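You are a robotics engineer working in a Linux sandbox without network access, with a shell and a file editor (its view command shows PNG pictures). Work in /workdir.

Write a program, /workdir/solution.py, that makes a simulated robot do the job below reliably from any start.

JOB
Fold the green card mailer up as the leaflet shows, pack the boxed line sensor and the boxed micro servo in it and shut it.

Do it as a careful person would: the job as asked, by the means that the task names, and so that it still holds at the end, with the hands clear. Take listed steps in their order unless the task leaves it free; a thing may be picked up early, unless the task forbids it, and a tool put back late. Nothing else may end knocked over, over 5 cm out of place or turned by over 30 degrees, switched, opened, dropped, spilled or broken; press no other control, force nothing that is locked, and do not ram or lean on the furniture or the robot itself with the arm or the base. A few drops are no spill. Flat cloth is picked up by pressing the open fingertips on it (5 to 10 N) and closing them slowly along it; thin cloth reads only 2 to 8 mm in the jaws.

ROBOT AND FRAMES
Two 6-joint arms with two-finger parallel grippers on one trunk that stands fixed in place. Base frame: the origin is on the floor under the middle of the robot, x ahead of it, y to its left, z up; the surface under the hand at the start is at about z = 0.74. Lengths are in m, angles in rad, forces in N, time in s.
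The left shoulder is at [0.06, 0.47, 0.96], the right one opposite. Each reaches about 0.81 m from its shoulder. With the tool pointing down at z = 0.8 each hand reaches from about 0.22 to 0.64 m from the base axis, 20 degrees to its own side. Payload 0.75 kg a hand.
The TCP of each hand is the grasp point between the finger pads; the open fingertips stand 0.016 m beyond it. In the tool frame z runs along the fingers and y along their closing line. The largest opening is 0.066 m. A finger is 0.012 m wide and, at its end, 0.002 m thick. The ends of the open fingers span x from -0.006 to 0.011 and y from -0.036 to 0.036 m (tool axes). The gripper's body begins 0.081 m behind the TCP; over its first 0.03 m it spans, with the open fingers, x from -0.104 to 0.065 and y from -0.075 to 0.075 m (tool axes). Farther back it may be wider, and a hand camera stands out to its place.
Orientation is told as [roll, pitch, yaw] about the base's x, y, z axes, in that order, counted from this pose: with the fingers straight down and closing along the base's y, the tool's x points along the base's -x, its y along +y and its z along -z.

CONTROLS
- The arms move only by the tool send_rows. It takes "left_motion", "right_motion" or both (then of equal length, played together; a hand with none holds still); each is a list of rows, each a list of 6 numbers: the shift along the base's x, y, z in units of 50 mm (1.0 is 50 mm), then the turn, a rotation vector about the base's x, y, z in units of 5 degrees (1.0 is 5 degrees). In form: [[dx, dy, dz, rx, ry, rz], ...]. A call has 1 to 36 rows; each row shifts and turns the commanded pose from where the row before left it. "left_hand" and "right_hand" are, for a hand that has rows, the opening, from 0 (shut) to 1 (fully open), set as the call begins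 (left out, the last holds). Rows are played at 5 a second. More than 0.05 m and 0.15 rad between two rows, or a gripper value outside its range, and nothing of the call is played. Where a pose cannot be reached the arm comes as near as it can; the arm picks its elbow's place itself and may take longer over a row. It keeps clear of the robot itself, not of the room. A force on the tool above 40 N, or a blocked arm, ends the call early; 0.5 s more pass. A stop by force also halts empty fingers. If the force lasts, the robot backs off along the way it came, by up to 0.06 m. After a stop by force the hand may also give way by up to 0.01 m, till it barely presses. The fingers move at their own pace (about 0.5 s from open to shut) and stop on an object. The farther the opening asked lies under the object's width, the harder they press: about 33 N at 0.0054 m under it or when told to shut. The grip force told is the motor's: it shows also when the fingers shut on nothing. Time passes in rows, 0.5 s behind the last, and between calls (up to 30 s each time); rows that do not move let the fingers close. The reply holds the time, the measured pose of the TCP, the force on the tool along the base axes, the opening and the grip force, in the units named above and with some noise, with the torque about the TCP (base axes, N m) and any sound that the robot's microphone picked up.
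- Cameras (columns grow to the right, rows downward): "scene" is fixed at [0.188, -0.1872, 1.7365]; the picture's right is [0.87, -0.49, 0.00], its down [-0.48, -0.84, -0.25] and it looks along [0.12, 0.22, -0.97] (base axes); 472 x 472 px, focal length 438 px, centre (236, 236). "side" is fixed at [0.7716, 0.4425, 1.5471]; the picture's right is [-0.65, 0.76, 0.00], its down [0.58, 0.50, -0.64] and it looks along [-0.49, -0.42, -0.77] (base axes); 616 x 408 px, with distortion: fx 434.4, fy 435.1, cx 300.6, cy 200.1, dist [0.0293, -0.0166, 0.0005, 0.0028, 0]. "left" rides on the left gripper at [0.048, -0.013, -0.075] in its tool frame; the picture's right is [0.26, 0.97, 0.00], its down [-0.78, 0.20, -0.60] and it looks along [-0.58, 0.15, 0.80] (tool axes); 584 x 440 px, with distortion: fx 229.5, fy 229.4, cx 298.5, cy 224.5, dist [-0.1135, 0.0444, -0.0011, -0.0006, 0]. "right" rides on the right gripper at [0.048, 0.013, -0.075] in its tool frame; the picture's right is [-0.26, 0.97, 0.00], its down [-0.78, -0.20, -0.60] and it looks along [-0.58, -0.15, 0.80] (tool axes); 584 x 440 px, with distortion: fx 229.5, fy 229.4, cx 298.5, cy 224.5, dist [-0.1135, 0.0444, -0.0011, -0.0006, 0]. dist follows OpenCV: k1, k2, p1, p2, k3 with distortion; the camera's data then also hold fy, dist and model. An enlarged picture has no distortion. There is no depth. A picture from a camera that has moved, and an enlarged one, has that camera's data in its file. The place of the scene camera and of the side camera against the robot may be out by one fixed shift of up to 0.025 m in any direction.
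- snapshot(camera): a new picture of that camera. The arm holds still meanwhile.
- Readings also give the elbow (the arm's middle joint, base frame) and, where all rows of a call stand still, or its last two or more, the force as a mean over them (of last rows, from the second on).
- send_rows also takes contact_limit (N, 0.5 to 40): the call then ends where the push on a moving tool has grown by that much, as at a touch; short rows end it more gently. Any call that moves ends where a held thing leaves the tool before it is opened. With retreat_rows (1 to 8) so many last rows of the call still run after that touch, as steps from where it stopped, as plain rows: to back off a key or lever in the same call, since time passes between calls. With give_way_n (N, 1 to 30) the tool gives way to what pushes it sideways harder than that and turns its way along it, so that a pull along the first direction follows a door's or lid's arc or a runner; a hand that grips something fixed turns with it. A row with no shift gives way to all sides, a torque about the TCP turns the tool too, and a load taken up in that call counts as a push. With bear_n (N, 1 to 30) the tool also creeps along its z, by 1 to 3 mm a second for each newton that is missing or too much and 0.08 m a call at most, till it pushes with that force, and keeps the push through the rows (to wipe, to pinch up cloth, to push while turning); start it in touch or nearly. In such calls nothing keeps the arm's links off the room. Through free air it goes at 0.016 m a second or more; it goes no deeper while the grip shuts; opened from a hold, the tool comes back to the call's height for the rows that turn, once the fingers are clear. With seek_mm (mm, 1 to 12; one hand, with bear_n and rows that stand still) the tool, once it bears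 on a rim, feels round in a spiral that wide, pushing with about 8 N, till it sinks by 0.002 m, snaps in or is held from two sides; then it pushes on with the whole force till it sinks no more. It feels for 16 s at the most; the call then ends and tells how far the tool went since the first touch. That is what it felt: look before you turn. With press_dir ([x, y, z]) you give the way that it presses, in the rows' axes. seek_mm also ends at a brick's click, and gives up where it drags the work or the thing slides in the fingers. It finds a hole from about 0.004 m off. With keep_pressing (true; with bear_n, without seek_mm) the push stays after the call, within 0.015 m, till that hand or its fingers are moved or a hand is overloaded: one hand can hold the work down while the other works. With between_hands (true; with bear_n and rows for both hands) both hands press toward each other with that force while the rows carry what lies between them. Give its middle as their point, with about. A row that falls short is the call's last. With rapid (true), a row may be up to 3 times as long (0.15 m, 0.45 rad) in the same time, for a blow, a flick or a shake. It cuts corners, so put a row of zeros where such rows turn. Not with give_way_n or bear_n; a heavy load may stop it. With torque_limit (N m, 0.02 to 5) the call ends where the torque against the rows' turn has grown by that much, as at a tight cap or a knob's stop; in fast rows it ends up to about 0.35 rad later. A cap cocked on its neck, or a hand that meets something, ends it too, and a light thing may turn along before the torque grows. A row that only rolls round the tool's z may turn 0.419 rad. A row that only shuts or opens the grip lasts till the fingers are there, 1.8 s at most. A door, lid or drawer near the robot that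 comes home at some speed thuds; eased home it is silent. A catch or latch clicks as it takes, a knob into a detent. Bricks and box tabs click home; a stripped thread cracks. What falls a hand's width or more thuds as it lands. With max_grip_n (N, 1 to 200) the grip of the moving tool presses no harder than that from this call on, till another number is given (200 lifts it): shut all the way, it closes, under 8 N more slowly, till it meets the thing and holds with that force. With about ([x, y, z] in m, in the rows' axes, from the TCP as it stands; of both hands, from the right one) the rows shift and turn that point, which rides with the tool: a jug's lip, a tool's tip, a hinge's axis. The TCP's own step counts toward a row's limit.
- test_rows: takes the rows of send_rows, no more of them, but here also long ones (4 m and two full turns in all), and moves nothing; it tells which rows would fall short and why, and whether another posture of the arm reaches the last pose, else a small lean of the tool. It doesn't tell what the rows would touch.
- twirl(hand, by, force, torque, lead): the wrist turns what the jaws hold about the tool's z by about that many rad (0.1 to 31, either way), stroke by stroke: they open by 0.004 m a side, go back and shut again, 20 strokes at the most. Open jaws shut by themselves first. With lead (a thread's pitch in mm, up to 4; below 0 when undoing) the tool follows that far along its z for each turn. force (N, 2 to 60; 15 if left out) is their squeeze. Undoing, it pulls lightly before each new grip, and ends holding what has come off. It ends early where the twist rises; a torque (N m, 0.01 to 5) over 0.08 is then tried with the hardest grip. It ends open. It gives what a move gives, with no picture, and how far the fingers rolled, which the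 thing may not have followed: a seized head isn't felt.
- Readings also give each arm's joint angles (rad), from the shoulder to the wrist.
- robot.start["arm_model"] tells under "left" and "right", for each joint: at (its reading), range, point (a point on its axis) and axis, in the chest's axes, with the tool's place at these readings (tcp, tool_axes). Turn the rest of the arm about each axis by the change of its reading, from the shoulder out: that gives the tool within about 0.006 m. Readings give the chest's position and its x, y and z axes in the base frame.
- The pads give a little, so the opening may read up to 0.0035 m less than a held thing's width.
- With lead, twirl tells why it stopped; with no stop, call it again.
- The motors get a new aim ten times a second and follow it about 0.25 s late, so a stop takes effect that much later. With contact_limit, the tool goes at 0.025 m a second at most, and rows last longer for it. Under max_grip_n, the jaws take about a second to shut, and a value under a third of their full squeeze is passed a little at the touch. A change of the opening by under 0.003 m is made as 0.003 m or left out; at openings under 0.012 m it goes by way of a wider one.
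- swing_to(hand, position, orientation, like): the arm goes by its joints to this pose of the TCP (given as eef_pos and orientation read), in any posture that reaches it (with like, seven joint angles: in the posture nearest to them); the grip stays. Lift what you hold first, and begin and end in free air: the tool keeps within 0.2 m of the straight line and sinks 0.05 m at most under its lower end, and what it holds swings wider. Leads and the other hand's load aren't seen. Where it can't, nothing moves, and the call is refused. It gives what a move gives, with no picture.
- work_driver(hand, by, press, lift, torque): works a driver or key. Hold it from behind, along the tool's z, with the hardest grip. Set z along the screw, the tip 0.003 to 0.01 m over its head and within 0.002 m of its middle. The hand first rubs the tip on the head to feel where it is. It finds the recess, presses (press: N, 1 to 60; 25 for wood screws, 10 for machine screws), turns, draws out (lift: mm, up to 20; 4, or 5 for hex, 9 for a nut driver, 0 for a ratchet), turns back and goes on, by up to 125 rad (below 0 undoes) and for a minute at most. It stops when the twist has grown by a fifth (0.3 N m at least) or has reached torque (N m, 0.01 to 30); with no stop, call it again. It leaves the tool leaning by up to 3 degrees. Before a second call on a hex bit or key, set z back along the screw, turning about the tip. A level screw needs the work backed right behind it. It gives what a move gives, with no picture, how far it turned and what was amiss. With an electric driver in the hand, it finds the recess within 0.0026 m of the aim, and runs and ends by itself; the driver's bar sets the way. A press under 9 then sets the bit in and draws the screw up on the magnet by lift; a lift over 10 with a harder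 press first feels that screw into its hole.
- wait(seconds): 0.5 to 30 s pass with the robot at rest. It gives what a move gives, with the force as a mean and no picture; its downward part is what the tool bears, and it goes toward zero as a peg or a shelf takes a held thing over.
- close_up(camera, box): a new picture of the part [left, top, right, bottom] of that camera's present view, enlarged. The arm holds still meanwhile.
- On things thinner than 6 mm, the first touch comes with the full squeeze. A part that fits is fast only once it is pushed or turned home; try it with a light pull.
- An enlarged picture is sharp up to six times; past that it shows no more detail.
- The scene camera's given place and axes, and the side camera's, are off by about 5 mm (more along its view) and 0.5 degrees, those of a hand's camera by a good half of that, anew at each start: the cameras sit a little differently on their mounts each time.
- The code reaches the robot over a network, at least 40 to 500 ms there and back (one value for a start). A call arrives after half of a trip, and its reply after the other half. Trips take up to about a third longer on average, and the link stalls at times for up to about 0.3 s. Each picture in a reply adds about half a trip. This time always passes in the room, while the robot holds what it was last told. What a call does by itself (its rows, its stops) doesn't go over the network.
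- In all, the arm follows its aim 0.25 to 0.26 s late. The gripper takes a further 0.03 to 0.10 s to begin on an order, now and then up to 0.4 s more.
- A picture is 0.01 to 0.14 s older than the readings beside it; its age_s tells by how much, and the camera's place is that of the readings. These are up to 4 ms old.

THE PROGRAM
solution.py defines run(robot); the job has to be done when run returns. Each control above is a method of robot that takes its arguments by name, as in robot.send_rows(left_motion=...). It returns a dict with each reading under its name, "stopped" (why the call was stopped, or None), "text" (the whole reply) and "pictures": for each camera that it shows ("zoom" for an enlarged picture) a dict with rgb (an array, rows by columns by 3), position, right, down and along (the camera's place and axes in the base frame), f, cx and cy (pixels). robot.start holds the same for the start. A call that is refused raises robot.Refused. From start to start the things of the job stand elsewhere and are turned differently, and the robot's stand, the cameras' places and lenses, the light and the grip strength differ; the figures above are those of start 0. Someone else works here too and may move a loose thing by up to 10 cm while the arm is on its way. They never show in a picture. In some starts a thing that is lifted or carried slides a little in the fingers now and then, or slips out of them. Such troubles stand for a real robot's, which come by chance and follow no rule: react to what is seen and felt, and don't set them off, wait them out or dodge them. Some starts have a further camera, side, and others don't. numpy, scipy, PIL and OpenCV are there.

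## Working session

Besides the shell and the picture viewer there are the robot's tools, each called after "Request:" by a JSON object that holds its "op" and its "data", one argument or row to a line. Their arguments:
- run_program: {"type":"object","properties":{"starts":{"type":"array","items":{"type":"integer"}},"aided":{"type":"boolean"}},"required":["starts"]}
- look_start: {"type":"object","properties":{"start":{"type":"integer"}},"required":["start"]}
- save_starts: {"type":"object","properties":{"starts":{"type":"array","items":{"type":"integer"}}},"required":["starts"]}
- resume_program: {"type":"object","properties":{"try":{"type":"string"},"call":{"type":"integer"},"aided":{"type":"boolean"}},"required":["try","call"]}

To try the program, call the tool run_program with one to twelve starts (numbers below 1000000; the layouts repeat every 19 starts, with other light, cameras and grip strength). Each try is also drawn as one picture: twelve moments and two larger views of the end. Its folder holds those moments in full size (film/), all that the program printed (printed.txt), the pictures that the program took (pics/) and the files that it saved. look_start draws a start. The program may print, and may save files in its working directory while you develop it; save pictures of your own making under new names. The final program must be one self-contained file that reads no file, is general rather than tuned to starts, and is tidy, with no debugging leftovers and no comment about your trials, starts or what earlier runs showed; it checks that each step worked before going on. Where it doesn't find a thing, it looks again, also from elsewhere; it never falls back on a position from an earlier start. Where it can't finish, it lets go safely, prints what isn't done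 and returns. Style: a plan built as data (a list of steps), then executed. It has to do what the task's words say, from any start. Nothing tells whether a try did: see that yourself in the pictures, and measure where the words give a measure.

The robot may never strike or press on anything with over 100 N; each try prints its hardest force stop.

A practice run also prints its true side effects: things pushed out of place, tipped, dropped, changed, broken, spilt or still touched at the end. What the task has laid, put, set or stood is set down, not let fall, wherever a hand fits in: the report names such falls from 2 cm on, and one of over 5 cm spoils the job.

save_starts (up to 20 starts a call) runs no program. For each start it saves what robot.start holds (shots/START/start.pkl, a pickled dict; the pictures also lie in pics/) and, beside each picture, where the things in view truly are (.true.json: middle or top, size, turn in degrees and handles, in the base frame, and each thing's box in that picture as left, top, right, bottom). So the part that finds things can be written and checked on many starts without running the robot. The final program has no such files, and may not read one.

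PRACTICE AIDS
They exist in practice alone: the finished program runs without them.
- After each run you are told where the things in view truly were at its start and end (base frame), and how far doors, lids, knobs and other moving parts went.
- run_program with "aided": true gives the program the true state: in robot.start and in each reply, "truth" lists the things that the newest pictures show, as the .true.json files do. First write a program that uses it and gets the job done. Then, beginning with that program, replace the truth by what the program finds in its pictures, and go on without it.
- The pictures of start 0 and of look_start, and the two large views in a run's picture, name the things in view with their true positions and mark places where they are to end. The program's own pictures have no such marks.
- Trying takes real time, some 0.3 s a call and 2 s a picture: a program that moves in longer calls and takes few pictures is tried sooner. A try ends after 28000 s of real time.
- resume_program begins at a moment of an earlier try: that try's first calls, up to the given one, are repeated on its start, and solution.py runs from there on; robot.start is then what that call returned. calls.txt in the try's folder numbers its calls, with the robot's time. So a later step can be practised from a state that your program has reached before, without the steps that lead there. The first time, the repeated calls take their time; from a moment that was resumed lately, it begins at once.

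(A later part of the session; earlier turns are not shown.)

```bash
cd /workdir; cat runs/051_start27/log.txt | cut -c1-230 | head -90; sed -n '/^def hold_ledge/,$p' f/g_moves.py
```

```text
  833 to_lookout:789 l[-67 298 213]e[1 -3 3]F[3 -1 0]g66 r[-47 -318 212]e[1 1 2]F[0 -0 -1]g66 M[394 8 -2] Lo90 Lt81 Li98 Lfe90 Lw94 Ro90 Rt81 Ri98 Rfe90 Rbe90 Rw93 
832.8 SURVEY [393.5 6.5 -1.8] q0.84 F87 B91 lid-3 Lo90 Lt84 Li95 Lfe90 Lbe90 Lw94 Ro90 Rt84 Ri95 Rfe90 Rbe90 Rw93 | dpose[-0.5 -1.5 0.2] 
   packed {'micro servo': '[8 38 2]', 'line sensor': '[10 -33 0]'}
STEP crease the tuck flap 0
  838 crease_tuck:1396 l[60 8 258]e[0 -2 -0]F[-6 5 -2]g59 r[4 -111 114]e[4 -1 -1]F[-2 -1 2]g0 M[394 8 -2] F87 B90 
  840 hold_ledge:1380 l[61 -3 235]e[1 -3 2]F[-0 1 1]g59 r[0 -89 81]e[0 0 -2]F[-2 -1 2]g0 M[394 8 -2] F87 B90 
  841 hold_ledge:1381 r[1 -89 75]e[1 1 -0]F[-3 -1 2]g0 M[394 8 -2] F87 B90 
  844 hold_ledge:1382 r[5 -89 68]e[5 0 1]F[-1 -2 13]g0 M[394 8 -2] F87 B90 
  845 crease_tuck:1398 l[57 -1 178]e[-1 -1 1]F[2 -0 2]g59 M[394 8 -2] F87 B90 
  849 crease_tuck:1399 l[42 -1 174]e[0 -1 -1]F[0 -2 1]g8 M[398 12 -1]/1 F87 B90 lid8 tk22 stopped in row 8 (left hand): the held thing left the tool; the commanded pose is now the measured one
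  853 crease_tuck:1400 l[40 -1 173]e[2 -1 7]F[-0 4 4]g8 M[426 12 -2]/5 F87 B91 lid12 tk60 stopped in row 6 (left hand): the held thing left the tool; the commanded pose is now the measured one
  856 crease_tuck:1401 l[52 1 181]e[3 1 6]F[-2 5 1]g7 M[427 14 -3]/5 F87 B91 lid4 tk32 
  857 crease_tuck:1402 l[18 -3 225]e[-0 -3 1]F[2 -2 -2]g24 M[422 15 -1] F87 B91 tk31 
  860 crease_tuck:1403 l[-17 149 248]e[3 -1 8]F[3 -3 -0]g24 r[8 -127 115]e[8 3 0]F[2 2 -2]g0 M[422 15 -1] F87 B91 tk31 
  864 to_lookout:789 l[-66 299 219]e[2 -3 9]F[2 -3 0]g66 r[-44 -316 211]e[4 3 1]F[1 -1 -2]g66 M[422 15 -1] tk31 
864.0 SURVEY [421.9 14.2 -1.0] q0.83 F86 B92 tk31 Lo90 Lt84 Li95 Lfe90 Lbe90 Lw93 Ro90 Rt84 Ri95 Rfe90 Rbe90 Rw95 | dpose[-0.1 -0.8 -0.0] 
   packed {'micro servo': '[2 41 1]', 'line sensor': '[5 -33 -0]'}
  869 carry_tray:1494 l[-67 40 104]e[-3 0 3]F[-2 4 -0]g30 M[422 15 -1] F87 B91 
  870 carry_tray:1495 l[-60 31 75]e[-1 -1 3]F[-3 4 1]g30 M[422 15 -1] F87 B91 
  872 carry_tray:1496 l[-57 24 30]e[-1 2 3]F[-2 3 0]g30 M[422 15 -1] F87 B91 
  873 carry_tray:1497 l[-57 23 30]e[-1 1 3]F[-2 4 2]g2 M[423 17 1]/2 F87 B91 
  874 carry_tray:1500 l[-57 21 30]e[-1 -1 2]F[3 -4 -2]g2 M[410 10 1]/3 F87 B91 
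  875 carry_tray:1500 l[-57 21 30]e[-1 -1 2]F[3 -5 -3]g2 M[396 6 1]/3 F87 B91 
  876 carry_tray:1500 l[-57 21 30]e[-1 -1 2]F[3 -4 -2]g2 M[383 0 2]/2 F87 B91 
  878 carry_tray:1501 l[-55 21 31]e[1 -1 4]F[3 -3 -0]g30 M[383 1 2] F87 B91 
  880 carry_tray:1502 l[-57 148 175]e[3 -2 5]F[2 -3 0]g30 M[383 1 2] F87 B91 
  882 to_lookout:789 l[-45 308 215]e[2 -2 5]F[2 -2 0]g66 r[-41 -306 214]e[5 4 4]F[2 0 -1]g66 M[383 1 2]  
881.9 SURVEY [381.6 -0.5 1.9] q0.86 F88 B92 tk30 Lo90 Lt84 Li95 Lfe90 Lbe90 Lw93 Ro90 Rt84 Ri95 Rfe90 Rbe90 Rw94 | dpose[-1.4 -1.5 -0.1] 
   packed {'micro servo': '[3 41 -2]', 'line sensor': '[6 -33 -0]'}
   packed {'micro servo': '[3 41 -2]', 'line sensor': '[6 -33 -0]'}
STEP shut the lid 0
  887 shut_lid:1428 r[48 -10 255]e[3 0 -0]F[-4 -5 -1]g62 l[1 111 116]e[1 1 1]F[-2 1 2]g0 M[383 1 2] F87 B91 
  889 hold_ledge:1380 r[92 1 225]e[3 1 1]F[-6 -5 -2]g62 l[-0 90 85]e[-0 1 2]F[-2 1 3]g0 M[383 1 2] F87 B91 
  890 hold_ledge:1381 l[0 89 75]e[0 -0 0]F[-2 1 2]g0 M[383 1 2] F87 B91 
  893 hold_ledge:1382 l[4 87 69]e[4 -2 2]F[-2 1 14]g0 M[383 1 2] F87 B91 Lt87 Li93 
  895 shut_lid:1430 r[44 0 160]e[4 0 5]F[-0 -0 6]g62 M[383 1 2] F87 B91 lid22 Lt87 Li93 
  896 shut_lid:1431 r[39 1 162]e[5 1 15]F[1 -1 11]g40 M[383 1 2] F87 B91 lid19 Lt88 Li93 
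PRINT Setback while trying to shut the lid: the tuck flap does not bend far enough
  898 withdraw:943 l[4 84 71]e[1 -3 2]F[-0 2 0]g8 r[45 0 165]e[6 -0 3]F[5 4 0]g52 M[378 1 2] F87 B91 lid16 Lt88 Li92 
  902 withdraw:944 l[10 199 172]e[2 -1 2]F[3 -0 -3]g8 r[35 -200 171]e[3 0 1]F[3 2 -1]g52 M[366 -2 -1] F87 B91 lid16 Lt88 Li92 
  906 to_lookout:789 l[-36 311 212]e[0 -1 2]F[-0 1 -3]g66 r[-53 -306 212]e[4 2 2]F[3 2 0]g66 M[366 -2 -1] Lt88 Li92 
905.8 SURVEY [364.7 -3.4 -1.2] q0.88 F87 B92 lid7 tk30 Lo90 Lt84 Li95 Lfe90 Lbe90 Lw93 Ro90 Rt84 Ri95 Rfe90 Rbe90 Rw93 | dpose[-1.3 -1.4 -0.2] 
   packed {'micro servo': '[3 41 1]', 'line sensor': '[6 -33 3]'}
  910 carry_tray:1494 r[-64 -41 101]e[-1 -1 -0]F[-3 -4 3]g30 M[372 8 -1] F87 B91 lid9 tk38 
PRINT Setback while trying to shut the lid: the mailer has been moved
  912 withdraw:943 l[-35 310 216]e[0 -2 4]F[4 -1 1]g66 r[-63 -40 101]e[0 1 -0]F[2 4 -2]g42 M[372 9 -1] F87 B91 lid8 
  914 withdraw:944 l[-35 310 216]e[0 -2 3]F[4 -1 1]g66 r[-59 -195 173]e[2 3 3]F[2 3 -1]g42 M[372 9 -1] F87 B91 lid8 
  916 to_lookout:789 l[-37 311 209]e[-0 -2 -1]F[-2 1 -2]g66 r[-22 -307 212]e[1 0 2]F[-0 1 -3]g66 M[372 9 -1]  
916.0 SURVEY [371.2 7.4 -1.3] q0.89 F88 B92 lid7 tk30 Lo90 Lt84 Li95 Lfe90 Lbe90 Lw93 Ro90 Rt84 Ri95 Rfe90 Rbe90 Rw93 | dpose[-0.8 -1.6 -0.3] 
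   packed {'micro servo': '[2 41 -0]', 'line sensor': '[5 -34 3]'}
   packed {'micro servo': '[2 41 -0]', 'line sensor': '[5 -34 3]'}
STEP shut the lid 1
  921 shut_lid:1428 l[45 9 254]e[0 -1 -1]F[-4 4 -2]g61 r[3 -111 112]e[3 -1 -3]F[-1 -1 3]g0 M[372 9 -1] F87 B91 lid8 
  924 hold_ledge:1380 l[91 -0 225]e[2 -0 1]F[-6 4 -1]g61 r[2 -88 81]e[2 1 -2]F[-2 -1 2]g0 M[372 9 -1] F87 B91 lid8 
  925 hold_ledge:1381 r[-1 -88 76]e[-1 1 1]F[-2 -1 3]g0 M[372 9 -1] F87 B91 lid8 
  927 hold_ledge:1382 r[3 -88 68]e[3 2 1]F[-1 -2 15]g0 M[372 9 -1] F87 B91 lid8 
  930 shut_lid:1430 l[42 -1 161]e[2 -1 6]F[0 -1 6]g61 M[372 9 -1] F87 B91 lid23 
  931 shut_lid:1431 l[38 -1 162]e[3 -1 15]F[-1 4 13]g40 M[372 9 -1] F87 B91 lid20 
PRINT Setback while trying to shut the lid: the tuck flap does not bend far enough
  933 withdraw:943 l[40 -1 165]e[2 1 3]F[4 -3 1]g52 r[6 -88 69]e[2 0 1]F[-1 -1 2]g8 M[364 8 2] F87 B91 lid18 
  936 withdraw:944 l[32 192 173]e[-1 -2 3]F[3 -2 -0]g52 r[8 -208 172]e[2 -1 2]F[4 0 -2]g8 M[353 11 7] F87 B91 lid9 
  940 to_lookout:789 l[-43 300 214]e[0 -2 4]F[4 -1 0]g66 r[-27 -319 212]e[2 -1 2]F[0 0 -2]g66 M[353 11 7]  
940.0 SURVEY [351.9 9.5 6.9] q0.84 F87 B92 lid8 tk30 Lo90 Lt84 Li95 Lfe90 Lbe90 Lw93 Ro90 Rt84 Ri95 Rfe90 Rbe90 Rw92 | dpose[-1.1 -1.5 -0.1] 
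   packed {'micro servo': '[1 41 1]', 'line sensor': '[5 -34 -1]'}
  945 carry_tray:1494 l[-68 44 101]e[-5 3 -0]F[-2 4 0]g30 M[353 11 7] F87 B91 lid9 
  947 carry_tray:1495 l[-65 34 72]e[-6 2 1]F[-2 4 1]g30 M[353 11 7] F87 B91 lid9 
  948 carry_tray:1496 l[-55 22 26]e[1 -0 -1]F[-2 4 1]g30 M[353 11 7] F87 B91 lid9 
  950 carry_tray:1497 l[-54 21 26]e[1 -1 -1]F[-1 4 1]g2 M[355 12 8]/2 F87 B91 lid9 
  951 carry_tray:1500 l[-52 23 26]e[4 2 -2]F[-2 4 0]g2 M[367 11 6]/2 F87 B91 lid9 
  952 carry_tray:1500 l[-52 24 26]e[3 2 -1]F[-3 4 0]g2 M[377 9 4]/2 F87 B91 lid9 
  953 carry_tray:1500 l[-53 23 26]e[2 1 -2]F[-2 4 0]g2 M[386 5 2]/2 F87 B91 lid9 
  954 carry_tray:1501 l[-53 22 26]e[2 -0 -0]F[-2 3 1]g30 M[385 4 2] F87 B91 lid8 
  956 carry_tray:1502 l[-55 146 172]e[5 -4 2]F[2 -4 0]g30 M[385 5 2] F87 B91 lid7 
  958 to_lookout:789 l[-42 308 213]e[4 -2 3]F[4 -2 -0]g66 r[-43 -309 215]e[4 1 5]F[1 -0 -0]g66 M[385 5 2]  
958.3 SURVEY [384.3 3.0 1.6] q0.86 F87 B92 lid6 tk28 Lo90 Lt84 Li95 Lfe90 Lbe90 Lw93 Ro90 Rt84 Ri95 Rfe90 Rbe90 Rw93 | dpose[-0.7 -2.0 -0.4] 
   packed {'micro servo': '[2 40 -0]', 'line sensor': '[6 -34 -0]'}
   packed {'micro servo': '[2 40 -0]', 'line sensor': '[6 -34 -0]'}
STEP crease the tuck flap 1
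  963 crease_tuck:1396 l[10 9 246]e[4 -1 -1]F[-4 4 -2]g60 r[1 -112 114]e[1 -2 -1]F[-2 -1 2]g0 M[385 5 2] F87 B91 lid7 
  965 hold_ledge:1380 l[10 -3 223]e[4 -3 2]F[1 -1 2]g60 r[1 -90 82]e[1 -0 -1]F[-3 -1 2]g0 M[385 5 2] F87 B91 lid7 
  966 hold_ledge:1381 r[0 -89 75]e[0 0 0]F[-3 -1 1]g0 M[385 5 2] F87 B91 lid7 
  968 hold_ledge:1382 r[4 -89 68]e[4 0 1]F[-2 -2 13]g0 M[385 5 2] F87 B91 lid7 
  970 crease_tuck:1398 l[37 1 174]e[-1 1 -2]F[-4 4 1]g60 M[385 5 2] F87 B91 lid7 
  972 crease_tuck:1399 l[23 -1 173]e[1 -1 1]F[1 -2 1]g6 M[385 5 2] F87 B91 lid11 tk24 
  975 crease_tuck:1400 l[18 -2 166]e[-1 -2 1]F[-2 5 4]g7 M[385 5 2] F87 B91 lid15 tk62 
  977 crease_tuck:1401 l[31 2 170]e[1 2 -4]F[-0 2 -2]g6 M[385 5 2] F87 B91 lid9 
  979 crease_tuck:1402 l[-3 -1 220]e[-2 -1 -3]F[-0 -1 -2]g23 M[385 5 2] F87 B91 lid9 
  982 crease_tuck:1403 l[-19 151 240]e[1 1 0]F[2 -3 1]g23 r[4 -131 116]e[4 -1 1]F[2 1 -3]g0 M[385 5 2] F87 B91 lid9 
  986 to_lookout:789 l[-41 308 212]e[0 0 2]F[3 -2 0]g66 r[-57 -313 211]e[1 -2 1]F[1 0 -2]g66 M[385 5 2]  
985.5 SURVEY [384.5 3.3 1.7] q0.83 F87 B92 lid8 tk30 Lo90 Lt84 Li95 Lfe90 Lbe90 Lw93 Ro90 Rt84 Ri95 Rfe90 Rbe90 Rw93 | dpose[-0.5 -1.7 -0.3] 
def hold_ledge(site, work):
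    """Pin the tray with the edge of the shut fingers on its far side wall, clear of the lid's way."""
    site.move(100, work, [(LEDGE + 26 * Z, ON_LEDGE), (LEDGE + 16 * Z, ON_LEDGE)], trim=True, rest=1)
    site.move(40, hold=[(LEDGE + 8 * Z, ON_LEDGE)], trim=True, rest=1)
    site.move(25, hold=[(LEDGE, ON_LEDGE), (LEDGE, ON_LEDGE, (0, 0.5, -8))], rest=2)
    if np.abs(site.holding_at() - LEDGE)[1:].max() > 5:
        raise Setback('the fingers miss the top of the side wall')


def crease_tuck(site):
    """Take the tuck flap in the fork of the fingers from above and turn it forwards."""
    fold = site.job.fold
    edge = on_panel('tuck', fold, (271, 0, 0))[0]

    def fork(angle, lid_give, radius=12):
        crease = on_panel('tuck', {**fold, 'lid': fold['lid'] + lid_give}, (217.4, 0, 0))[0]
        return Waypoint(on_arc(crease, Z, max(angle - 8, 0), radius, 0, -U)[0], over_lid(angle))

    site.approach([((-20, 170, 250), over_lid(15)), (edge + (0, 10, 40), over_lid(0))], TO_LEDGE, 60, 0)
    hold_ledge(site, [(edge + 14 * Z, over_lid(0))])
    site.move(80, [fork(0, 0)])
    site.move(50, [fork(0, 0), fork(12, 1), fork(40, 5)], gap=7, rest=1)
    site.move(80, [fork(65, 5), fork(88, 4)], rest=3)
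    site.move(100, [fork(65, 3), fork(40, 1)])
    site.move(100, [fork(40, 1, 70)], gap=24, rest=1)
    site.move(150, [fork(40, 1, 85), ((-20, 150, 240), over_lid(20))], OFF_LEDGE)


def shut_lid(site):
    """Grip the corner of lid and tuck flap, swing it down so that the flap goes in behind the front wall, and press."""
    gap, wide, bent = 40, 62, 116

    def on_tuck(angle, radius, force=0.0, lid=0):
        axes = over_lid(np.interp(angle, (20, 65), (10, 0)))
        point, panel = on_panel('tuck', {'back': 88, 'lid': lid, 'tuck': angle}, (217.4 + radius, 0, -HALF_CARD))
        return pad(point - 2 * np.cross(V, axes[:, 1]), axes, -1, wide, force * panel[:, 2])

    def on_corner(ajar, tip_forward, push):
        axes, (corner, along_lid) = over_lid(tip_forward), on_arc(LID_HINGE, -U, ajar, LID_LENGTH)
        along_tuck, across = on_arc(0, -U, ajar - bent, 0)[1], axes[:, 1]
        out_of_lid, out_of_tuck = np.cross(V, along_lid), np.cross(V, along_tuck)
        reach = gap * across - HALF_CARD * (out_of_lid - out_of_tuck)
        down_lid = np.linalg.solve(np.column_stack([-along_lid, -along_tuck])[[0, 2]], reach[[0, 2]])[0]
        return pad(corner - down_lid * along_lid + HALF_CARD * out_of_lid - 2 * np.cross(V, across), axes, 1, gap, push)

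    def on_lid(ajar, radius, tip_forward, force):
        point, along_lid = on_arc(LID_HINGE, -U, ajar, radius, -3.5)
        return pad(point, over_lid(tip_forward), 1, gap, -force * np.cross(V, along_lid))

    start = site.bend('tuck')
    site.approach([((-20, 170, 250), over_lid(15)), ((45, 10, 255), over_lid(10))], TO_LEDGE, wide, 0)
    hold_ledge(site, [on_tuck(start - 25, 52)])
    site.move(50, [on_tuck(start, 42), on_tuck(65, 41, 1.5, 4), on_tuck(88, 40, 2, 7), on_tuck(104, 40, 2, 7)], rest=1)
    site.move(50, [on_corner(86, 0, (0, 0, -2))], gap=gap, rest=1)
    if site.arm.pose()[0][2] > on_corner(86, 0, 0).tip[2] + 14:
        raise Setback('the tuck flap does not bend far enough')
    site.move(50, [on_corner(70, 0, (-1, 0, -3)), on_corner(55, 6, (-0.5, 0, -3.5)), on_corner(40, 20, (0, 0, -3)),
                   on_corner(30, 29, (0.5, 0, -3)), on_corner(20, 36, (0.5, 0, -3))], rest=1)
    site.move(50, [on_corner(14, 38, (0.5, 0, -3))], rest=1)
    site.move(50, [on_lid(12, 80, 10, 2)], rest=1)
    site.move(50, [on_lid(6, 84, 3, 2.5), on_lid(0, 86, 0, 6)], rest=1)
    site.rig.wait(12)
    site.move(80, [((-50, 0, 70), over_lid(0)), ((-50, 40, 130), over_lid(0))], rest=2)
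    site.move(100, hold=OFF_LEDGE)


def press_lid(site):
    """Press home a lid that stands a little ajar."""
    axes, (point, _) = over_lid(0), on_arc(LID_HINGE, -U, site.job.lid_gap(), 86, -3.5)
    site.approach([((-30, 150, 170), axes), (point + (0, 20, 50), axes)], gap=0)
    site.move(100, [(point + 15 * Z, axes)], trim=True, rest=1)
    site.move(25, [(point, axes), (on_arc(LID_HINGE, -U, 0, 86, -3.5)[0], axes, -6 * Z)], rest=1)
    site.rig.wait(12)
    site.move(80, [((-30, 0, 75), axes), ((-40, 50, 130), axes)])


def drag_blank(job, goal):
    """Slide the blank with the fingertips of both hands pressed on panels that lie flat."""
    spots = [(0, 182)]
    if max(job.fold['back'], job.fold['left wing']) < 15:
        spots += [(40, 135), (85, 110), (165, 70)]
    stages = np.linspace(job.pose, goal, 5)

    def track(hand, spot):
        return np.array([turn(Z, pose[2]) @ (spot[0], SIGN[hand] * spot[1], 5) + (*pose[:2], 0) for pose in stages])

    def comfort(pair):
        left, right = (track(hand, spot) for hand, spot in zip(HANDS, pair))
        x = np.r_[left[:, 0], right[:, 0]]
        return min(x.min() - 270, 540 - x.max(), (left - right)[:, 1].min() - 190, 50) + 0.1 * (pair[0][1] + pair[1][1])

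    pair = max(((a, b) for a in spots for b in spots), key=comfort)
    paths = {}
    for hand, spot in zip(HANDS, pair):
        points, axes = track(hand, spot), mirrored((Z, leaning(-6, 25, 0)), hand).axes
        push = 3 * unit(points[-1] - points[0] + 1e-6) - 7 * Z
        paths[hand] = [Waypoint(point, turn(Z, pose[2] - stages[2][2]) @ axes, push) for point, pose in zip(points, stages)]

    def at(stage, height, push=0 * Z):
        return {hand: [(path[stage].tip + height * Z, path[stage].axes, push)] for hand, path in paths.items()}

    job.rig.move(at(0, 75), 200, dict.fromkeys(HANDS, 0), by_joints=True)
    job.glance()
    job.rig.move(at(0, 9), 100, trim=True, rest=1)
    job.rig.move(at(0, 0), 50)
    job.rig.move(at(0, 0, -7 * Z), 50)
    job.rig.move({hand: path[1:] for hand, path in paths.items()}, 50, rest=2)
    job.pose = np.array(goal, float)
    job.rig.move(at(-1, 3), 50)
    job.rig.move(at(-1, 75), 120)


def carry_tray(job, goal):
    """Slide the tray by its front wall."""
    site, axes = Site(job, None, 0), leaning(-6, 14, 0)
    point = on_arc(FRONT_HINGE + 22 * V, -U, job.fold['front'], 25)[0]
    site.approach([((-60, 150, 170), axes), (point + (-8, 18, 75), axes)], gap=30)
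    site.move(100, [(point + (-4, 10, 45), axes)], trim=True, rest=1)
    site.move(80, [(point, axes)])
    site.move(80, [(point, axes)], gap=0, rest=3)
    stages = np.linspace(job.pose, goal, 4)[1:]
    for job.pose in stages:
        site.move(80, [(point + Z, axes)])
    site.move(80, [(point, axes)], gap=30, rest=2)
    site.move(120, [(point + (-8, 18, 75), axes), ((-60, 150, 170), axes)])
```

```bash
cd /workdir; for s in 21 23 30 31 24; do echo == $s; awk '/STEP crease the tuck/{p=1} p' runs/048_start$s/log.txt | grep -v -e to_lookout -e packed -e hold_ledge:..[0-9][0-9].r.*F..-.[0-9].-.[0-9].[0-3]] | head -26 | cut -c1-170 | sed -e 's/Lo90.*|/|/' -e 's/stopped in row/STOP/' ; done; sed -n '/^class Rig/,$p' f/d_motion.py; grep -n -A4 "^def over_lid" f/g_moves.py; grep -n -e ^LEDGE -e ^ON_LEDGE -e ^TO_LEDGE -e ^OFF_LEDGE f/g_moves.py
```

```text
== 21
STEP crease the tuck flap 0
  860 crease_tuck:1395 l[61 11 258]e[1 1 -0]F[-5 5 -0]g59 r[2 -110 114]e[2 -0 -1]F[-2 -2 2]g0 M[397 2 -3] F87 B89 
  863 hold_ledge:1380 l[61 -2 235]e[1 -2 3]F[0 -0 2]g59 r[2 -89 80]e[2 0 -0]F[-2 -2 1]g0 M[397 2 -3] F87 B89 
  864 hold_ledge:1381 r[1 -88 73]e[1 1 1]F[-3 -2 2]g0 M[397 2 -3] F87 B89 
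  866 hold_ledge:1382 r[0 -88 64]e[0 1 0]F[-3 -6 17]g0 M[397 2 -3] F87 B89 
  868 crease_tuck:1397 l[74 -1 177]e[1 -1 1]F[1 -1 2]g59 M[397 3 -3] F87 B89 
  870 crease_tuck:1398 l[63 -5 174]e[-5 -5 0]F[-1 1 0]g8 M[401 4 -5]/1 F87 B89 tk29 
  875 crease_tuck:1399 l[61 -3 169]e[-1 -3 3]F[-2 6 3]g7 M[402 4 -5] F87 B89 tk80 STOP 8 (left hand): the held thing left the tool; the commanded pose is now th
  877 crease_tuck:1400 l[65 -4 175]e[-2 -4 1]F[-4 5 -2]g6 M[402 4 -5] F87 B89 lid-3 tk37 
  879 crease_tuck:1401 l[36 -7 229]e[-1 -7 6]F[2 -5 0]g23 M[402 4 -5] F87 B89 tk37 
  882 crease_tuck:1402 l[-20 146 247]e[0 -4 7]F[2 -3 0]g23 r[6 -131 115]e[6 -2 0]F[3 2 -2]g0 M[402 4 -5] F87 B89 tk37 
886.5 SURVEY [400.6 6.6 -4.6] q0.88 F88 B90 lid-4 tk40 | dpose[-1.4 2.6 0.4] 
  891 carry_tray:1491 l[-66 37 105]e[-4 -3 4]F[-2 3 0]g30 M[402 4 -5] F87 B89 tk37 
  893 carry_tray:1492 l[-59 28 76]e[-1 -4 4]F[-2 4 0]g30 M[402 4 -5] F87 B89 tk37 
  894 carry_tray:1493 l[-57 22 28]e[-2 1 2]F[-3 4 1]g30 M[402 4 -5] F87 B89 tk37 
  896 carry_tray:1494 l[-57 21 28]e[-3 -1 1]F[-2 3 1]g2 M[401 5 -3]/3 F87 B89 tk37 
  897 carry_tray:1497 l[-57 21 28]e[-2 -1 1]F[3 -5 -2]g2 M[395 3 -2]/3 F87 B89 tk37 
  898 carry_tray:1497 l[-56 21 28]e[-1 -1 1]F[3 -5 -2]g2 M[389 1 0]/3 F87 B89 tk37 
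  899 carry_tray:1497 l[-57 21 28]e[-2 -1 1]F[3 -4 -3]g2 M[382 -1 2]/3 F87 B89 tk37 
  901 carry_tray:1498 l[-56 21 29]e[-1 -1 2]F[1 -3 -1]g30 M[382 -1 2] F87 B89 tk37 
  903 carry_tray:1499 l[-59 147 173]e[1 -3 3]F[2 -4 -1]g30 M[382 -1 2] F87 B89 tk37 
905.2 SURVEY [380.8 1.9 2.2] q0.85 F88 B91 lid-5 tk38 | dpose[-1.2 2.9 0.2] 
STEP shut the lid 0
  912 shut_lid:1427 l[45 9 255]e[-0 -1 0]F[-4 5 -2]g62 r[2 -114 113]e[3 -4 -2]F[-2 -1 2]g0 M[382 -1 2] F87 B89 tk37 
  914 hold_ledge:1380 l[94 0 225]e[1 0 1]F[-5 6 -2]g62 r[2 -92 80]e[2 -2 -0]F[-2 -1 2]g0 M[382 -1 2] F87 B89 tk37 
  916 hold_ledge:1381 r[2 -90 71]e[3 -0 -1]F[-3 -1 2]g0 M[382 -1 2] F87 B89 tk37 
== 23
STEP crease the tuck flap 0
  796 crease_tuck:1395 l[63 14 257]e[3 4 -1]F[-5 5 -2]g60 r[-1 -110 113]e[-1 -0 -2]F[-4 -1 3]g0 M[381 2 2] F87 B90 
  798 hold_ledge:1380 l[62 2 233]e[3 2 1]F[0 -0 1]g60 r[1 -88 80]e[1 1 -0]F[-3 -2 2]g0 M[381 2 2] F87 B90 
  799 hold_ledge:1381 r[0 -87 72]e[0 2 -0]F[-3 -2 2]g0 M[381 2 2] F87 B90 
  801 hold_ledge:1382 r[0 -86 64]e[0 3 -0]F[-4 -4 16]g0 M[381 2 2] F87 B90 Rt84 
  802 crease_tuck:1397 l[76 1 176]e[2 1 1]F[2 -1 1]g60 M[381 3 2] F87 B90 Rt85 
  804 crease_tuck:1398 l[64 -4 174]e[-3 -5 0]F[-2 1 2]g8 M[384 4 0]/1 F87 B88 tk30 Rt86 Ri94 
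  807 crease_tuck:1399 l[62 -3 170]e[0 -3 4]F[-2 2 4]g7 M[384 4 0] F87 B88 tk80 Rt86 Ri94 
  810 crease_tuck:1400 l[68 -2 174]e[0 -2 -0]F[-4 4 -2]g7 M[385 4 0] F87 B88 lid-3 tk37 Rt86 Ri93 STOP 3 (left hand): the held thing left the tool; the commande
  812 crease_tuck:1401 l[37 -3 224]e[1 -3 1]F[1 -2 -3]g24 M[385 4 0] F87 B88 tk37 Rt86 Ri93 
  814 crease_tuck:1402 l[-16 147 245]e[4 -3 5]F[2 -3 -0]g24 r[6 -127 117]e[6 3 2]F[2 1 -2]g0 M[385 4 0] F87 B88 tk37 Rt86 Ri93 
818.7 SURVEY [387.3 3.4 -0.5] q0.86 F88 B88 tk37 | dpose[2.3 -0.6 -0.5] 
STEP shut the lid 0
  824 shut_lid:1427 l[42 11 257]e[-3 1 2]F[-4 5 -2]g62 r[3 -108 116]e[3 2 1]F[-1 -2 1]g0 M[385 4 0] F87 B88 tk37 
  826 hold_ledge:1380 l[94 -0 228]e[0 -1 5]F[-5 5 -2]g62 r[0 -88 80]e[0 1 0]F[-3 -1 2]g0 M[385 4 0] F87 B88 tk37 
  827 hold_ledge:1381 r[1 -88 72]e[1 2 0]F[-2 -1 3]g0 M[385 4 0] F87 B88 tk37 
  829 hold_ledge:1382 r[1 -87 64]e[1 3 0]F[-2 -4 15]g0 M[385 4 0] F87 B88 tk37 
  832 shut_lid:1429 l[51 -1 161]e[2 -1 5]F[-0 2 7]g62 M[385 4 0] F87 B88 lid10 tk103 
  833 shut_lid:1430 l[36 -3 152]e[1 -3 5]F[3 -2 4]g40 M[385 4 0] F87 B88 lid10 tk118 
  836 shut_lid:1431 l[-27 -6 76]e[-6 -5 1]F[-2 -1 5]g39 M[385 4 0] F87 B91 lid69 tk116 
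  837 shut_lid:1433 l[-29 -6 70]e[-6 -6 2]F[-6 2 8]g39 M[385 4 0] F87 B91 lid74 tk115 
  839 shut_lid:1434 l[-35 -1 78]e[3 -1 1]F[2 -1 -0]g39 M[385 4 0] F86 B91 lid76 tk99 
  840 shut_lid:1435 l[-42 2 63]e[5 2 -1]F[0 0 6]g39 M[385 4 0] F86 B91 lid91 tk88 
  853 shut_lid:1436 M[385 4 0] F86 B91 lid91 tk88 
  855 shut_lid:1437 l[-47 39 130]e[3 -1 -0]F[3 -3 -2]g39 M[385 4 0] F86 B91 lid91 tk88 
  857 shut_lid:1438 r[6 -129 117]e[6 1 2]F[2 2 -4]g0 M[385 4 0] F86 B91 lid91 tk88 
== 30
STEP crease the tuck flap 0
  745 crease_tuck:1395 l[62 11 257]e[3 1 -1]F[-6 4 -2]g59 r[-1 -110 114]e[-1 -0 -1]F[-2 -1 2]g0 M[396 8 0] F87 B90 
  746 hold_ledge:1380 l[61 -0 234]e[3 -0 2]F[0 -1 2]g59 r[-0 -89 79]e[-0 1 -1]F[-2 -2 2]g0 M[396 8 0] F87 B90 
  748 hold_ledge:1381 r[0 -89 73]e[0 0 1]F[-2 -1 1]g0 M[396 8 0] F87 B90 
  750 hold_ledge:1382 r[1 -88 64]e[1 1 -0]F[-4 -4 16]g0 M[397 9 0] F87 B90 Rt90 Ri91 
  751 crease_tuck:1397 l[76 -1 176]e[2 -1 0]F[-1 -0 1]g59 M[397 9 0] F87 B90 Rt90 Ri91 
  753 crease_tuck:1398 l[65 -3 173]e[-3 -3 -1]F[-1 1 3]g8 M[400 10 -2]/1 F87 B89 lid-3 tk33 Rt90 Ri90 
  757 crease_tuck:1399 l[57 -2 166]e[-5 -2 -0]F[2 -4 2]g7 M[400 10 -2] F87 B88 tk82 Rt90 Ri90 STOP 10 (left hand): the held thing left the tool; the commanded p
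  759 crease_tuck:1400 l[64 3 176]e[-3 3 2]F[-4 6 -1]g6 M[401 11 -2] F87 B88 lid-3 tk38 Rt90 Ri90 
  761 crease_tuck:1401 l[34 -0 226]e[-3 -0 3]F[4 -4 0]g23 M[401 11 -2] F87 B88 tk38 Rt90 Ri90 
  764 crease_tuck:1402 l[-21 151 246]e[-1 1 6]F[3 -3 -0]g23 r[3 -130 110]e[3 0 -5]F[3 2 -3]g0 M[401 11 -2] F87 B88 tk38 Rt89 Ri90 
767.7 SURVEY [403.4 5.6 -2.7] q0.92 F87 B88 tk38 | dpose[2.4 -5.4 -0.7] Rt:89/84 Ri:90/95
  771 carry_tray:1491 l[-68 43 105]e[-5 3 3]F[-2 4 0]g30 M[401 11 -2] F87 B88 tk38 
  772 carry_tray:1492 l[-64 38 74]e[-4 6 3]F[-2 4 1]g30 M[401 11 -2] F87 B88 tk38 
  774 carry_tray:1493 l[-56 24 28]e[-1 2 2]F[-2 3 1]g30 M[401 11 -2] F87 B88 tk38 
  775 carry_tray:1494 l[-56 22 28]e[-1 0 2]F[-3 4 0]g2 M[403 13 0]/2 F87 B88 tk38 
  776 carry_tray:1497 l[-54 22 28]e[1 -0 1]F[3 -4 -3]g2 M[398 11 1]/1 F87 B88 tk38 
  777 carry_tray:1497 l[-55 21 28]e[0 -1 1]F[4 -4 -3]g2 M[390 8 2]/1 F87 B88 tk38 
  778 carry_tray:1497 l[-56 22 28]e[-1 -0 1]F[2 -2 -2]g2 M[382 7 3]/1 F87 B88 tk38 
  779 carry_tray:1498 l[-56 22 29]e[-0 -0 2]F[1 -1 -1]g30 M[381 8 3] F87 B88 tk38 
  782 carry_tray:1499 l[-60 148 173]e[-0 -2 3]F[2 -2 0]g30 M[381 8 3] F87 B88 tk38 
783.1 SURVEY [383.7 2.2 2.5] q0.86 F87 B88 tk37 | dpose[2.7 -5.8 -0.5] Rt:89/84 Ri:90/95
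STEP shut the lid 0
  789 shut_lid:1427 l[45 10 255]e[0 -0 0]F[-4 5 -1]g62 r[0 -110 111]e[0 0 -4]F[-3 -1 2]g0 M[381 8 3] F87 B88 tk38 
  790 hold_ledge:1380 l[92 -0 225]e[-1 -0 2]F[-6 5 -2]g62 r[1 -88 77]e[1 1 -3]F[-2 -2 2]g0 M[381 8 3] F87 B88 tk38 
  792 hold_ledge:1381 r[1 -88 71]e[1 1 -1]F[-3 -2 2]g0 M[381 8 3] F87 B88 tk38 
== 31
STEP crease the tuck flap 0
  741 crease_tuck:1395 l[61 9 256]e[2 -1 -3]F[-5 6 -2]g60 r[2 -109 114]e[2 1 -1]F[-2 -1 2]g0 M[391 8 -1] F86 B90 
  743 hold_ledge:1380 l[62 -0 232]e[2 -0 -1]F[2 -1 2]g60 r[1 -88 79]e[1 2 -1]F[-2 -1 2]g0 M[391 8 -1] F86 B90 
  744 hold_ledge:1381 r[1 -88 73]e[1 1 1]F[-2 -2 2]g0 M[391 8 -1] F86 B90 
  746 hold_ledge:1382 r[-0 -87 64]e[-0 3 0]F[-5 -6 17]g0 M[391 8 -1] F86 B90 Rt91 Ri90 
  747 crease_tuck:1397 l[73 -0 177]e[-1 -0 2]F[1 -1 1]g60 M[391 8 -1] F86 B90 Rt91 Ri90 
  751 crease_tuck:1398 l[62 -3 170]e[-6 -3 -4]F[-0 0 -0]g3 M[403 9 -2] F86 B88 lid3 tk33 Rt90 Ri89 STOP 8 (left hand): the held thing left the tool; the command
  754 crease_tuck:1399 l[59 -3 169]e[-3 -3 3]F[-2 3 2]g7 M[403 10 -2] F86 B88 lid3 tk76 Rt90 Ri89 
  757 crease_tuck:1400 l[66 1 176]e[-2 1 2]F[-3 4 -1]g6 M[403 10 -2] F86 B88 tk36 Rt90 Ri89 STOP 2 (left hand): the held thing left the tool; the commanded pose
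  759 crease_tuck:1401 l[34 -3 226]e[-2 -3 3]F[2 -2 -2]g24 M[403 10 -2] F86 B88 tk36 Rt90 Ri89 
  762 crease_tuck:1402 l[-19 148 250]e[1 -2 10]F[2 -2 1]g24 r[6 -127 110]e[6 2 -5]F[3 2 -3]g0 M[403 10 -2] F86 B88 tk36 Rt90 Ri89 
765.8 SURVEY [405.2 9.5 -2.0] q0.89 F86 B90 lid-3 tk37 | dpose[2.2 -0.5 0.0] Rt:90/84 Ri:89/95
  769 carry_tray:1491 l[-66 41 107]e[-2 1 6]F[-2 3 0]g30 M[403 10 -2] F86 B88 tk36 
  770 carry_tray:1492 l[-63 31 78]e[-3 -1 6]F[-3 3 0]g30 M[403 10 -2] F86 B88 tk36 
  771 carry_tray:1493 l[-59 22 30]e[-3 -0 3]F[-2 4 1]g30 M[403 10 -2] F86 B88 tk36 
  773 carry_tray:1494 l[-57 20 30]e[-1 -2 3]F[-1 1 0]g2 M[405 11 -1]/2 F86 B88 tk36 
  774 carry_tray:1497 l[-55 22 30]e[1 -0 3]F[2 -3 -3]g2 M[400 11 1]/2 F86 B88 tk36 
  774 carry_tray:1497 l[-55 21 30]e[0 -1 3]F[3 -4 -2]g2 M[391 8 1]/2 F86 B88 tk36 
  775 carry_tray:1497 l[-55 23 30]e[1 1 3]F[4 -4 -3]g2 M[383 6 2]/2 F86 B88 tk36 
  776 carry_tray:1498 l[-54 22 31]e[2 -0 5]F[3 -2 -0]g30 M[383 6 2] F86 B88 tk36 
  779 carry_tray:1499 l[-57 150 175]e[3 0 5]F[3 -4 -0]g30 M[383 6 2] F86 B88 tk36 
780.2 SURVEY [384.9 5.1 2.1] q0.88 F86 B89 lid-3 tk37 | dpose[1.9 -0.9 0.1] Rt:90/84 Ri:89/95
STEP shut the lid 0
  786 shut_lid:1427 l[44 10 256]e[-1 -0 1]F[-4 4 -1]g62 r[2 -112 109]e[2 -2 -6]F[-3 -1 1]g0 M[383 6 2] F86 B88 tk36 
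  787 hold_ledge:1380 l[96 1 225]e[2 1 2]F[-5 5 -2]g62 r[0 -91 75]e[0 -1 -5]F[-2 -2 2]g0 M[383 6 2] F86 B88 tk36 
  788 hold_ledge:1381 r[2 -89 70]e[2 1 -2]F[-2 -2 2]g0 M[383 6 2] F86 B88 tk36 
== 24
STEP crease the tuck flap 0
  864 crease_tuck:1395 r[60 -14 259]e[3 -4 1]F[-6 -5 -2]g59 l[-2 108 114]e[-2 -2 -1]F[-2 2 2]g0 M[395 -5 0] F86 B90 
  866 hold_ledge:1380 r[60 -1 232]e[3 -1 0]F[1 1 1]g59 l[-1 88 80]e[-1 -2 0]F[-2 2 3]g0 M[395 -5 0] F86 B90 
  868 hold_ledge:1381 l[-2 87 71]e[-2 -2 -1]F[-1 2 2]g0 M[395 -5 0] F86 B90 
  870 hold_ledge:1382 l[-1 84 64]e[-1 -5 -0]F[-3 3 17]g0 M[395 -5 0] F86 B90 Lt83 
PRINT Setback while trying to crease the tuck flap: the finger misses the top of the side wall
  872 withdraw:943 l[0 81 69]e[1 -3 5]F[-4 3 8]g7 r[61 -1 230]e[2 0 -1]F[4 4 0]g66 M[396 -6 0] F86 B90 Lt85 Li95 
  876 withdraw:944 l[2 206 170]e[3 -0 0]F[2 -1 -2]g8 r[45 -192 232]e[2 1 1]F[4 2 0]g66 M[395 8 0] F86 B90 Lt85 Li94 
880.2 SURVEY [398.2 6.8 -0.7] q0.79 F87 B92 lid-4 | dpose[3.2 -1.2 -0.7] 
  886 carry_tray:1491 l[-65 44 102]e[-1 4 1]F[-2 3 -1]g30 M[395 8 0] F86 B90 
  888 carry_tray:1492 l[-58 36 72]e[1 4 1]F[-1 2 0]g30 M[395 8 0] F86 B90 
  889 carry_tray:1493 l[-55 23 25]e[1 1 -2]F[-3 3 1]g30 M[395 8 0] F86 B90 
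  891 carry_tray:1494 l[-55 20 25]e[1 -2 -1]F[-2 3 1]g2 M[396 7 0]/1 F86 B90 
  892 carry_tray:1497 l[-54 20 25]e[1 -2 -3]F[3 -3 -0]g2 M[391 6 1]/1 F86 B90 
  893 carry_tray:1497 l[-55 21 24]e[1 -1 -3]F[2 -5 -4]g2 M[385 4 1]/1 F86 B90 
  894 carry_tray:1497 l[-55 20 25]e[0 -2 -2]F[3 -5 -4]g2 M[379 1 1]/1 F86 B90 
  895 carry_tray:1498 l[-55 21 25]e[1 -1 -2]F[3 -4 -2]g30 M[379 1 1] F86 B90 
  898 carry_tray:1499 l[-58 146 173]e[2 -4 3]F[2 -3 -1]g30 M[379 1 1] F86 B90 
899.9 SURVEY [381.8 -0.7 0.6] q0.89 F87 B92 lid-3 | dpose[2.8 -1.7 -0.4] 
STEP crease the tuck flap 1
  907 crease_tuck:1395 r[55 -10 257]e[0 0 -2]F[-4 -3 -1]g59 l[-0 108 114]e[-0 -2 -1]F[-3 1 2]g0 M[379 1 1] F86 B90 
  909 hold_ledge:1380 r[56 0 232]e[1 0 -1]F[-1 -1 1]g59 l[1 88 79]e[1 -1 -1]F[-2 2 2]g0 M[379 1 1] F86 B90 
  910 hold_ledge:1381 l[1 88 73]e[1 -1 1]F[-1 0 2]g0 M[379 1 1] F86 B90 
  913 hold_ledge:1382 l[-3 87 64]e[-3 -2 -0]F[-6 7 18]g0 M[379 1 1] F86 B90 Lt88 
  914 crease_tuck:1397 r[74 -2 174]e[1 -2 -2]F[-2 -2 1]g59 M[379 0 1] F86 B90 Lt88 
  917 crease_tuck:1398 r[63 3 175]e[-4 3 1]F[-1 -1 2]g8 M[385 -1 4]/1 F86 B90 tk30 Lt88 
class Rig:
    """Both arms and the cameras."""
    ROW_TIME, ROWS_PER_CALL = 0.2, 36

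    def __init__(self, robot):
        self.robot = robot
        self.arms = {hand: Arm(hand, robot.start) for hand in HANDS}
        self.scene = Camera.of(robot.start['pictures']['scene'])
        self.shapes = {name: picture['rgb'].shape[1::-1] for name, picture in robot.start['pictures'].items()}
        self.lenses = {name: Camera.of(picture) for name, picture in robot.start['pictures'].items()}
        self.mounts = {hand: ((self.lenses[hand].eye - arm.tcp) @ arm.axes, arm.axes.T @ self.lenses[hand].axes)
                       for hand, arm in self.arms.items()}
        self.clicks = 0

    def note(self, reply):
        for arm in self.arms.values():
            arm.read(reply)
        self.clicks += sum(line.count('click') for line in reply['text'].splitlines() if 'heard' in line)
        return reply

    def wait(self, seconds):
        self.note(self.robot.wait(seconds=seconds))

    def move(self, paths, speed, gaps=None, rest=0, by_joints=False, trim=False, carrying=False, **options):
        """Take the hands through their waypoints together at this speed (mm/s), then stand still for some rows."""
        count = max(map(len, paths.values()))
        courses = {hand: self.arms[hand].course([Waypoint(*w) for w in path + path[-1:] * (count - len(path))], by_joints)
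                   for hand, path in paths.items()}
        clock = np.r_[0, np.cumsum(np.max([self.arms[hand].durations(courses[hand], speed) for hand in paths], 0))]
        ticks = np.r_[np.linspace(0, clock[-1], int(np.ceil(clock[-1] / self.ROW_TIME)) + 1)[1:], [clock[-1]] * rest]
        targets = {hand: np.column_stack([np.interp(ticks, clock, column) for column in course.T])
                   for hand, course in courses.items()}
        options.update({f'{hand}_hand': min(1.0, gap / FULL_GAP) for hand, gap in (gaps or {}).items()})
        self.play(targets, len(ticks), carrying, options)
        if trim:
            for hand in paths:
                self.arms[hand].trim()

    def play(self, targets, count, carrying, options):
        """Send the rows. Card that slides off a finger stops a call too; that move is taken up again."""
        done = resumed = 0
        while done < count:
            rows = {f'{hand}_motion': [self.arms[hand].row(target) for target in course[done:done + self.ROWS_PER_CALL]]
                    for hand, course in targets.items()}
            reply = self.note(self.robot.send_rows(**rows, **options))
            stopped = reply['stopped']
            if stopped and 'held thing' in stopped and not carrying and resumed < 6:
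                resumed += 1
                done = min(done + int(re.search(r'row (\d+)', stopped)[1]) - 1, count - 1)
                for hand, arm in self.arms.items():
                    arm.sent = (arm.tcp, arm.axes)
                    targets.setdefault(hand, np.tile(arm.target(), (count, 1)))
            elif stopped or 'out of reach' in reply['text']:
                for hand in HANDS if stopped else targets:
                    self.arms[hand].restart()
                raise Setback(stopped or 'a pose was out of reach')
            else:
                done += self.ROWS_PER_CALL

    def shoot(self, name, points=None):
        """A picture without distortion, narrowed down to the points if there are any."""
        size = np.array(self.shapes[name], float)
        low, high = 0 * size, size
        if points is not None:
            camera = self.scene
            if name in HANDS:
                (tip, axes), (place, mount_axes) = self.arms[name].pose(), self.mounts[name]
                camera = self.lenses[name]._replace(eye=tip + axes @ (place - TCP_TO_TIP), axes=axes @ mount_axes)
            pixels = camera.project(points).clip(0, size)
            half = size / 2 * np.clip((np.ptp(pixels, axis=0) / size).max(), 1 / 5, 1)
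            middle = ((pixels.min(0) + pixels.max(0)) / 2).clip(half, size - half)
            low, high = middle - half, middle + half
        box = [int(round(side)) for side in (*low, *high)]
        return self.robot.close_up(camera=name, box=box)['pictures']['zoom']

    def look(self, name, points=None):
        picture = self.shoot(name, points)
        camera = Camera.of(picture)
        if name in HANDS:
            arm = self.arms[name]
            return View(arm.camera(camera, arm.joints, arm.errors), picture['rgb'])
        return View(camera._replace(eye=self.scene.eye, axes=self.scene.axes), picture['rgb'])


def mirrored(waypoint, hand):
    """A waypoint written for the left hand, as it is for the given one."""
    tip, axes, push = Waypoint(*waypoint)
    mirror = np.diag([1.0, SIGN[hand], 1.0])
    return Waypoint(mirror @ tip, mirror @ axes @ mirror, mirror @ push)


def both(*waypoints):
    return {hand: [mirrored(waypoint, hand) for waypoint in waypoints] for hand in HANDS}


386:def over_lid(tip_forward):
387-    return turn(V, -tip_forward) @ leaning(0, np.interp(tip_forward, (0, 30), (31, 8)), 0)
388-
389-
390-def hold_ledge(site, work):
381:LEDGE, ON_LEDGE = np.array([0, -89.5, 67]), leaning(0, -78, 180)
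382:TO_LEDGE = [((-30, -230, 160), leaning(0, -30, 150)), ((0, -110, 115), ON_LEDGE)]
383:OFF_LEDGE = [(LEDGE, ON_LEDGE), (LEDGE + 16 * Z, ON_LEDGE), ((0, -130, 115), ON_LEDGE)]
```

```bash
cd /workdir/f; sed -n '1,/^class Rig/p' d_motion.py; grep -n -A8 -e "^def pad" -e "^def on_arc" -e "^def leaning" -e "^def on_panel" *.py | cut -d- -f3- | head -50
```

```text
# ---------------------------------------------------------------------------------------------------- moving

Waypoint = namedtuple('Waypoint', 'tip axes push', defaults=[(0, 0, 0)])


class Arm:
    """One soft arm: turns true fingertip poses and pushes into the rows that bring them about."""
    STIFFNESS = np.array([43, 265, 227, 78, 37, 10.4]) * 1000
    TRAILING = np.array([5, 11.5, 5, 1, 0, 6]) / 1000
    DROOP = 7
    LIMITS = np.array([(-3, -1.75, 0.3, -3, -1.8, -2.99), (3, 1.185, 3.05, 3, 2.15, 2.99)])

    def __init__(self, hand, reply):
        self.hand = hand
        self.errors = np.zeros(12)  # of the six joint readings, then of the camera's mount (shift, turn)
        self.bias = np.zeros(6)
        self.read(reply)
        self.restart()

    def read(self, reply):
        self.joints = np.delete(reply[f'{self.hand}_joint angles'], 2)
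        self.tcp = np.array(reply[f'{self.hand}_eef_pos']) * 1000 - BENCH
        self.axes = Rotation.from_euler('xyz', reply[f'{self.hand}_orientation']).as_matrix() @ np.diag([-1, 1, -1])
        self.gap = reply[f'{self.hand}_grip_width'] * 1000

    def restart(self):
        """After a stop the robot's commanded pose is the measured one."""
        self.sent, self.aim = (self.tcp, self.axes), np.r_[self.joints, 0, 0, 0]
        self.travel = np.zeros(6)

    def pose(self):
        tip, axes = tip_pose(self.hand, self.joints + self.errors[:6])
        return tip + self.tcp + self.axes @ TCP_TO_TIP - tip_pose(self.hand, self.joints)[0], axes

    def target(self):
        """The true joint angles aimed at, and the push."""
        return self.aim + np.r_[self.errors[:6], 0, 0, 0]

    def trim(self):
        """Learn from how far the hand has come to rest off its aim."""
        (tip, axes), (aim, aim_axes) = self.pose(), tip_pose(self.hand, self.target())
        self.bias += np.r_[0.7 * (tip - aim).clip(-8, 8), 0.4 * rotvec(axes @ aim_axes.T)]

    def sag(self, q):
        tip, axes, elbow, wrist = linkage(self.hand, q)
        outward = unit((wrist - SHOULDER[self.hand]) * (1, 1, 0))
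        forearm = (0.7 * (wrist - elbow) + 0.9 * (tip - axes @ (13.6, 0, 135.6) - elbow)) @ outward
        upper = forearm + 2.6 * (elbow - SHOULDER[self.hand]) @ outward
        return np.array([0, 2.0 * upper, 1.3 * forearm, 0, 0, 0]) * 9.81e-6

    def row(self, target):
        """The next row for send_rows, allowing for joint friction, sag and the give under the push."""
        q, push = target[:6] - self.errors[:6], target[6:]
        self.travel = (self.travel + (q - self.aim[:6]) / 0.003).clip(-1, 1)
        self.aim = np.r_[q, push]
        lead = self.TRAILING * self.travel - self.sag(q) + push @ tip_slopes(self.hand, target[:6]) / self.STIFFNESS
        tip, axes = tip_pose(self.hand, (q + lead).clip(*self.LIMITS))
        axes = rot(-self.bias[3:]) @ axes
        shift = tip - self.bias[:3] - self.DROOP * Z - axes @ TCP_TO_TIP - self.sent[0]
        twist = rotvec(axes @ self.sent[1].T)
        share = 1 / max(1, np.linalg.norm(shift) / 49, np.linalg.norm(twist) / 0.148)
        self.sent = (self.sent[0] + share * shift, rot(share * twist) @ self.sent[1])
        return [*(share * shift / 50), *(np.degrees(share * twist) / 5)]

    def course(self, waypoints, by_joints, pieces=8):
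        """Closely spaced targets through the waypoints, in straight lines or in the joints."""
        def joints(tip, axes):
            q = joints_for(self.hand, tip, axes)
            if q is None:
                raise Setback(f'the {self.hand} hand cannot reach that far')
            return q

        targets = [self.target()]
        for tip, axes, push in waypoints:
            first, last = targets[-1], np.r_[joints(tip, axes), push]
            start, start_axes = tip_pose(self.hand, first)
            for share in np.arange(1, pieces + 1) / pieces:
                targets.append(first + share * (last - first))
                if not by_joints:
                    targets[-1][:6] = joints(start + share * (tip - start),
                                             rot(share * rotvec(axes @ start_axes.T)) @ start_axes)
        return np.array(targets)

    def durations(self, targets, speed):
        poses = [tip_pose(self.hand, target) for target in targets]
        return [max(np.linalg.norm(b[0] - a[0]) / speed, np.linalg.norm(rotvec(b[1] @ a[1].T)) / min(0.6, speed / 83),
                    change[:6].max() / min(1.0, speed / 50), change[6:].max() / min(15, speed / 2), 1e-6)
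                for a, b, change in zip(poses, poses[1:], np.abs(np.diff(targets, axis=0)))]

    def camera(self, nominal, joints, errors):
        """Where the hand's camera truly is, given where the robot takes it to be."""
        (told, told_axes), (tip, axes) = tip_pose(self.hand, joints), tip_pose(self.hand, joints + errors[:6])
        return nominal._replace(eye=tip + axes @ ((nominal.eye - told) @ told_axes + errors[6:9]),
                                axes=axes @ rot(errors[9:]) @ told_axes.T @ nominal.axes)


class Rig:
a_base.py:56:def leaning(du, dv, roll):
    """The axes of a hand that stands du and dv degrees towards +u and +v of its fingertips, closing at roll from u."""
    return frame(-np.array([*np.tan(np.radians([du, dv])), 1]), (*cos_sin(roll), 0))


def frame(z, y):
    """The tool's axes with the fingers along z, closing as nearly as possible along y."""
    z = unit(z)
    y = unit(y - z * np.dot(y, z))

b_model.py:102:def on_panel(name, fold, point, axes=np.eye(3)):
    turned, shift = (part[NAMES.index(name)] for part in fold_up(fold))
    return turned @ point + shift, turned @ axes


def card_on_rays(placed, eye, points):
    """For each panel and each ray from the eye through a point: how far before the point it is hit (nan: missed)."""
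    axes, shift = placed
    start = np.einsum('kij,ki->kj', axes, eye - shift)[:, None]

g_moves.py:10:def pad(point, axes, finger, gap, push=(0, 0, 0)):
    """The waypoint that puts the tip of one finger (+1 or -1 along the tool's y) at the point."""
    return Waypoint(np.array(point, float) - finger * gap / 2 * axes[:, 1], axes, push)


g_moves.py:15:def on_arc(hinge, flat, angle, radius, behind=0.0, raised=Z):
    """A point just behind a panel that has turned from the direction flat towards raised, and its direction."""
    c, s = cos_sin(angle)
    return hinge + radius * (c * flat + s * raised) + behind * (s * flat - c * raised), c * flat + s * raised


def sweep(waypoint_at, start, end, count=4):
    return [waypoint_at(*values) for values in np.linspace(start, end, count + 1)[1:]]
```

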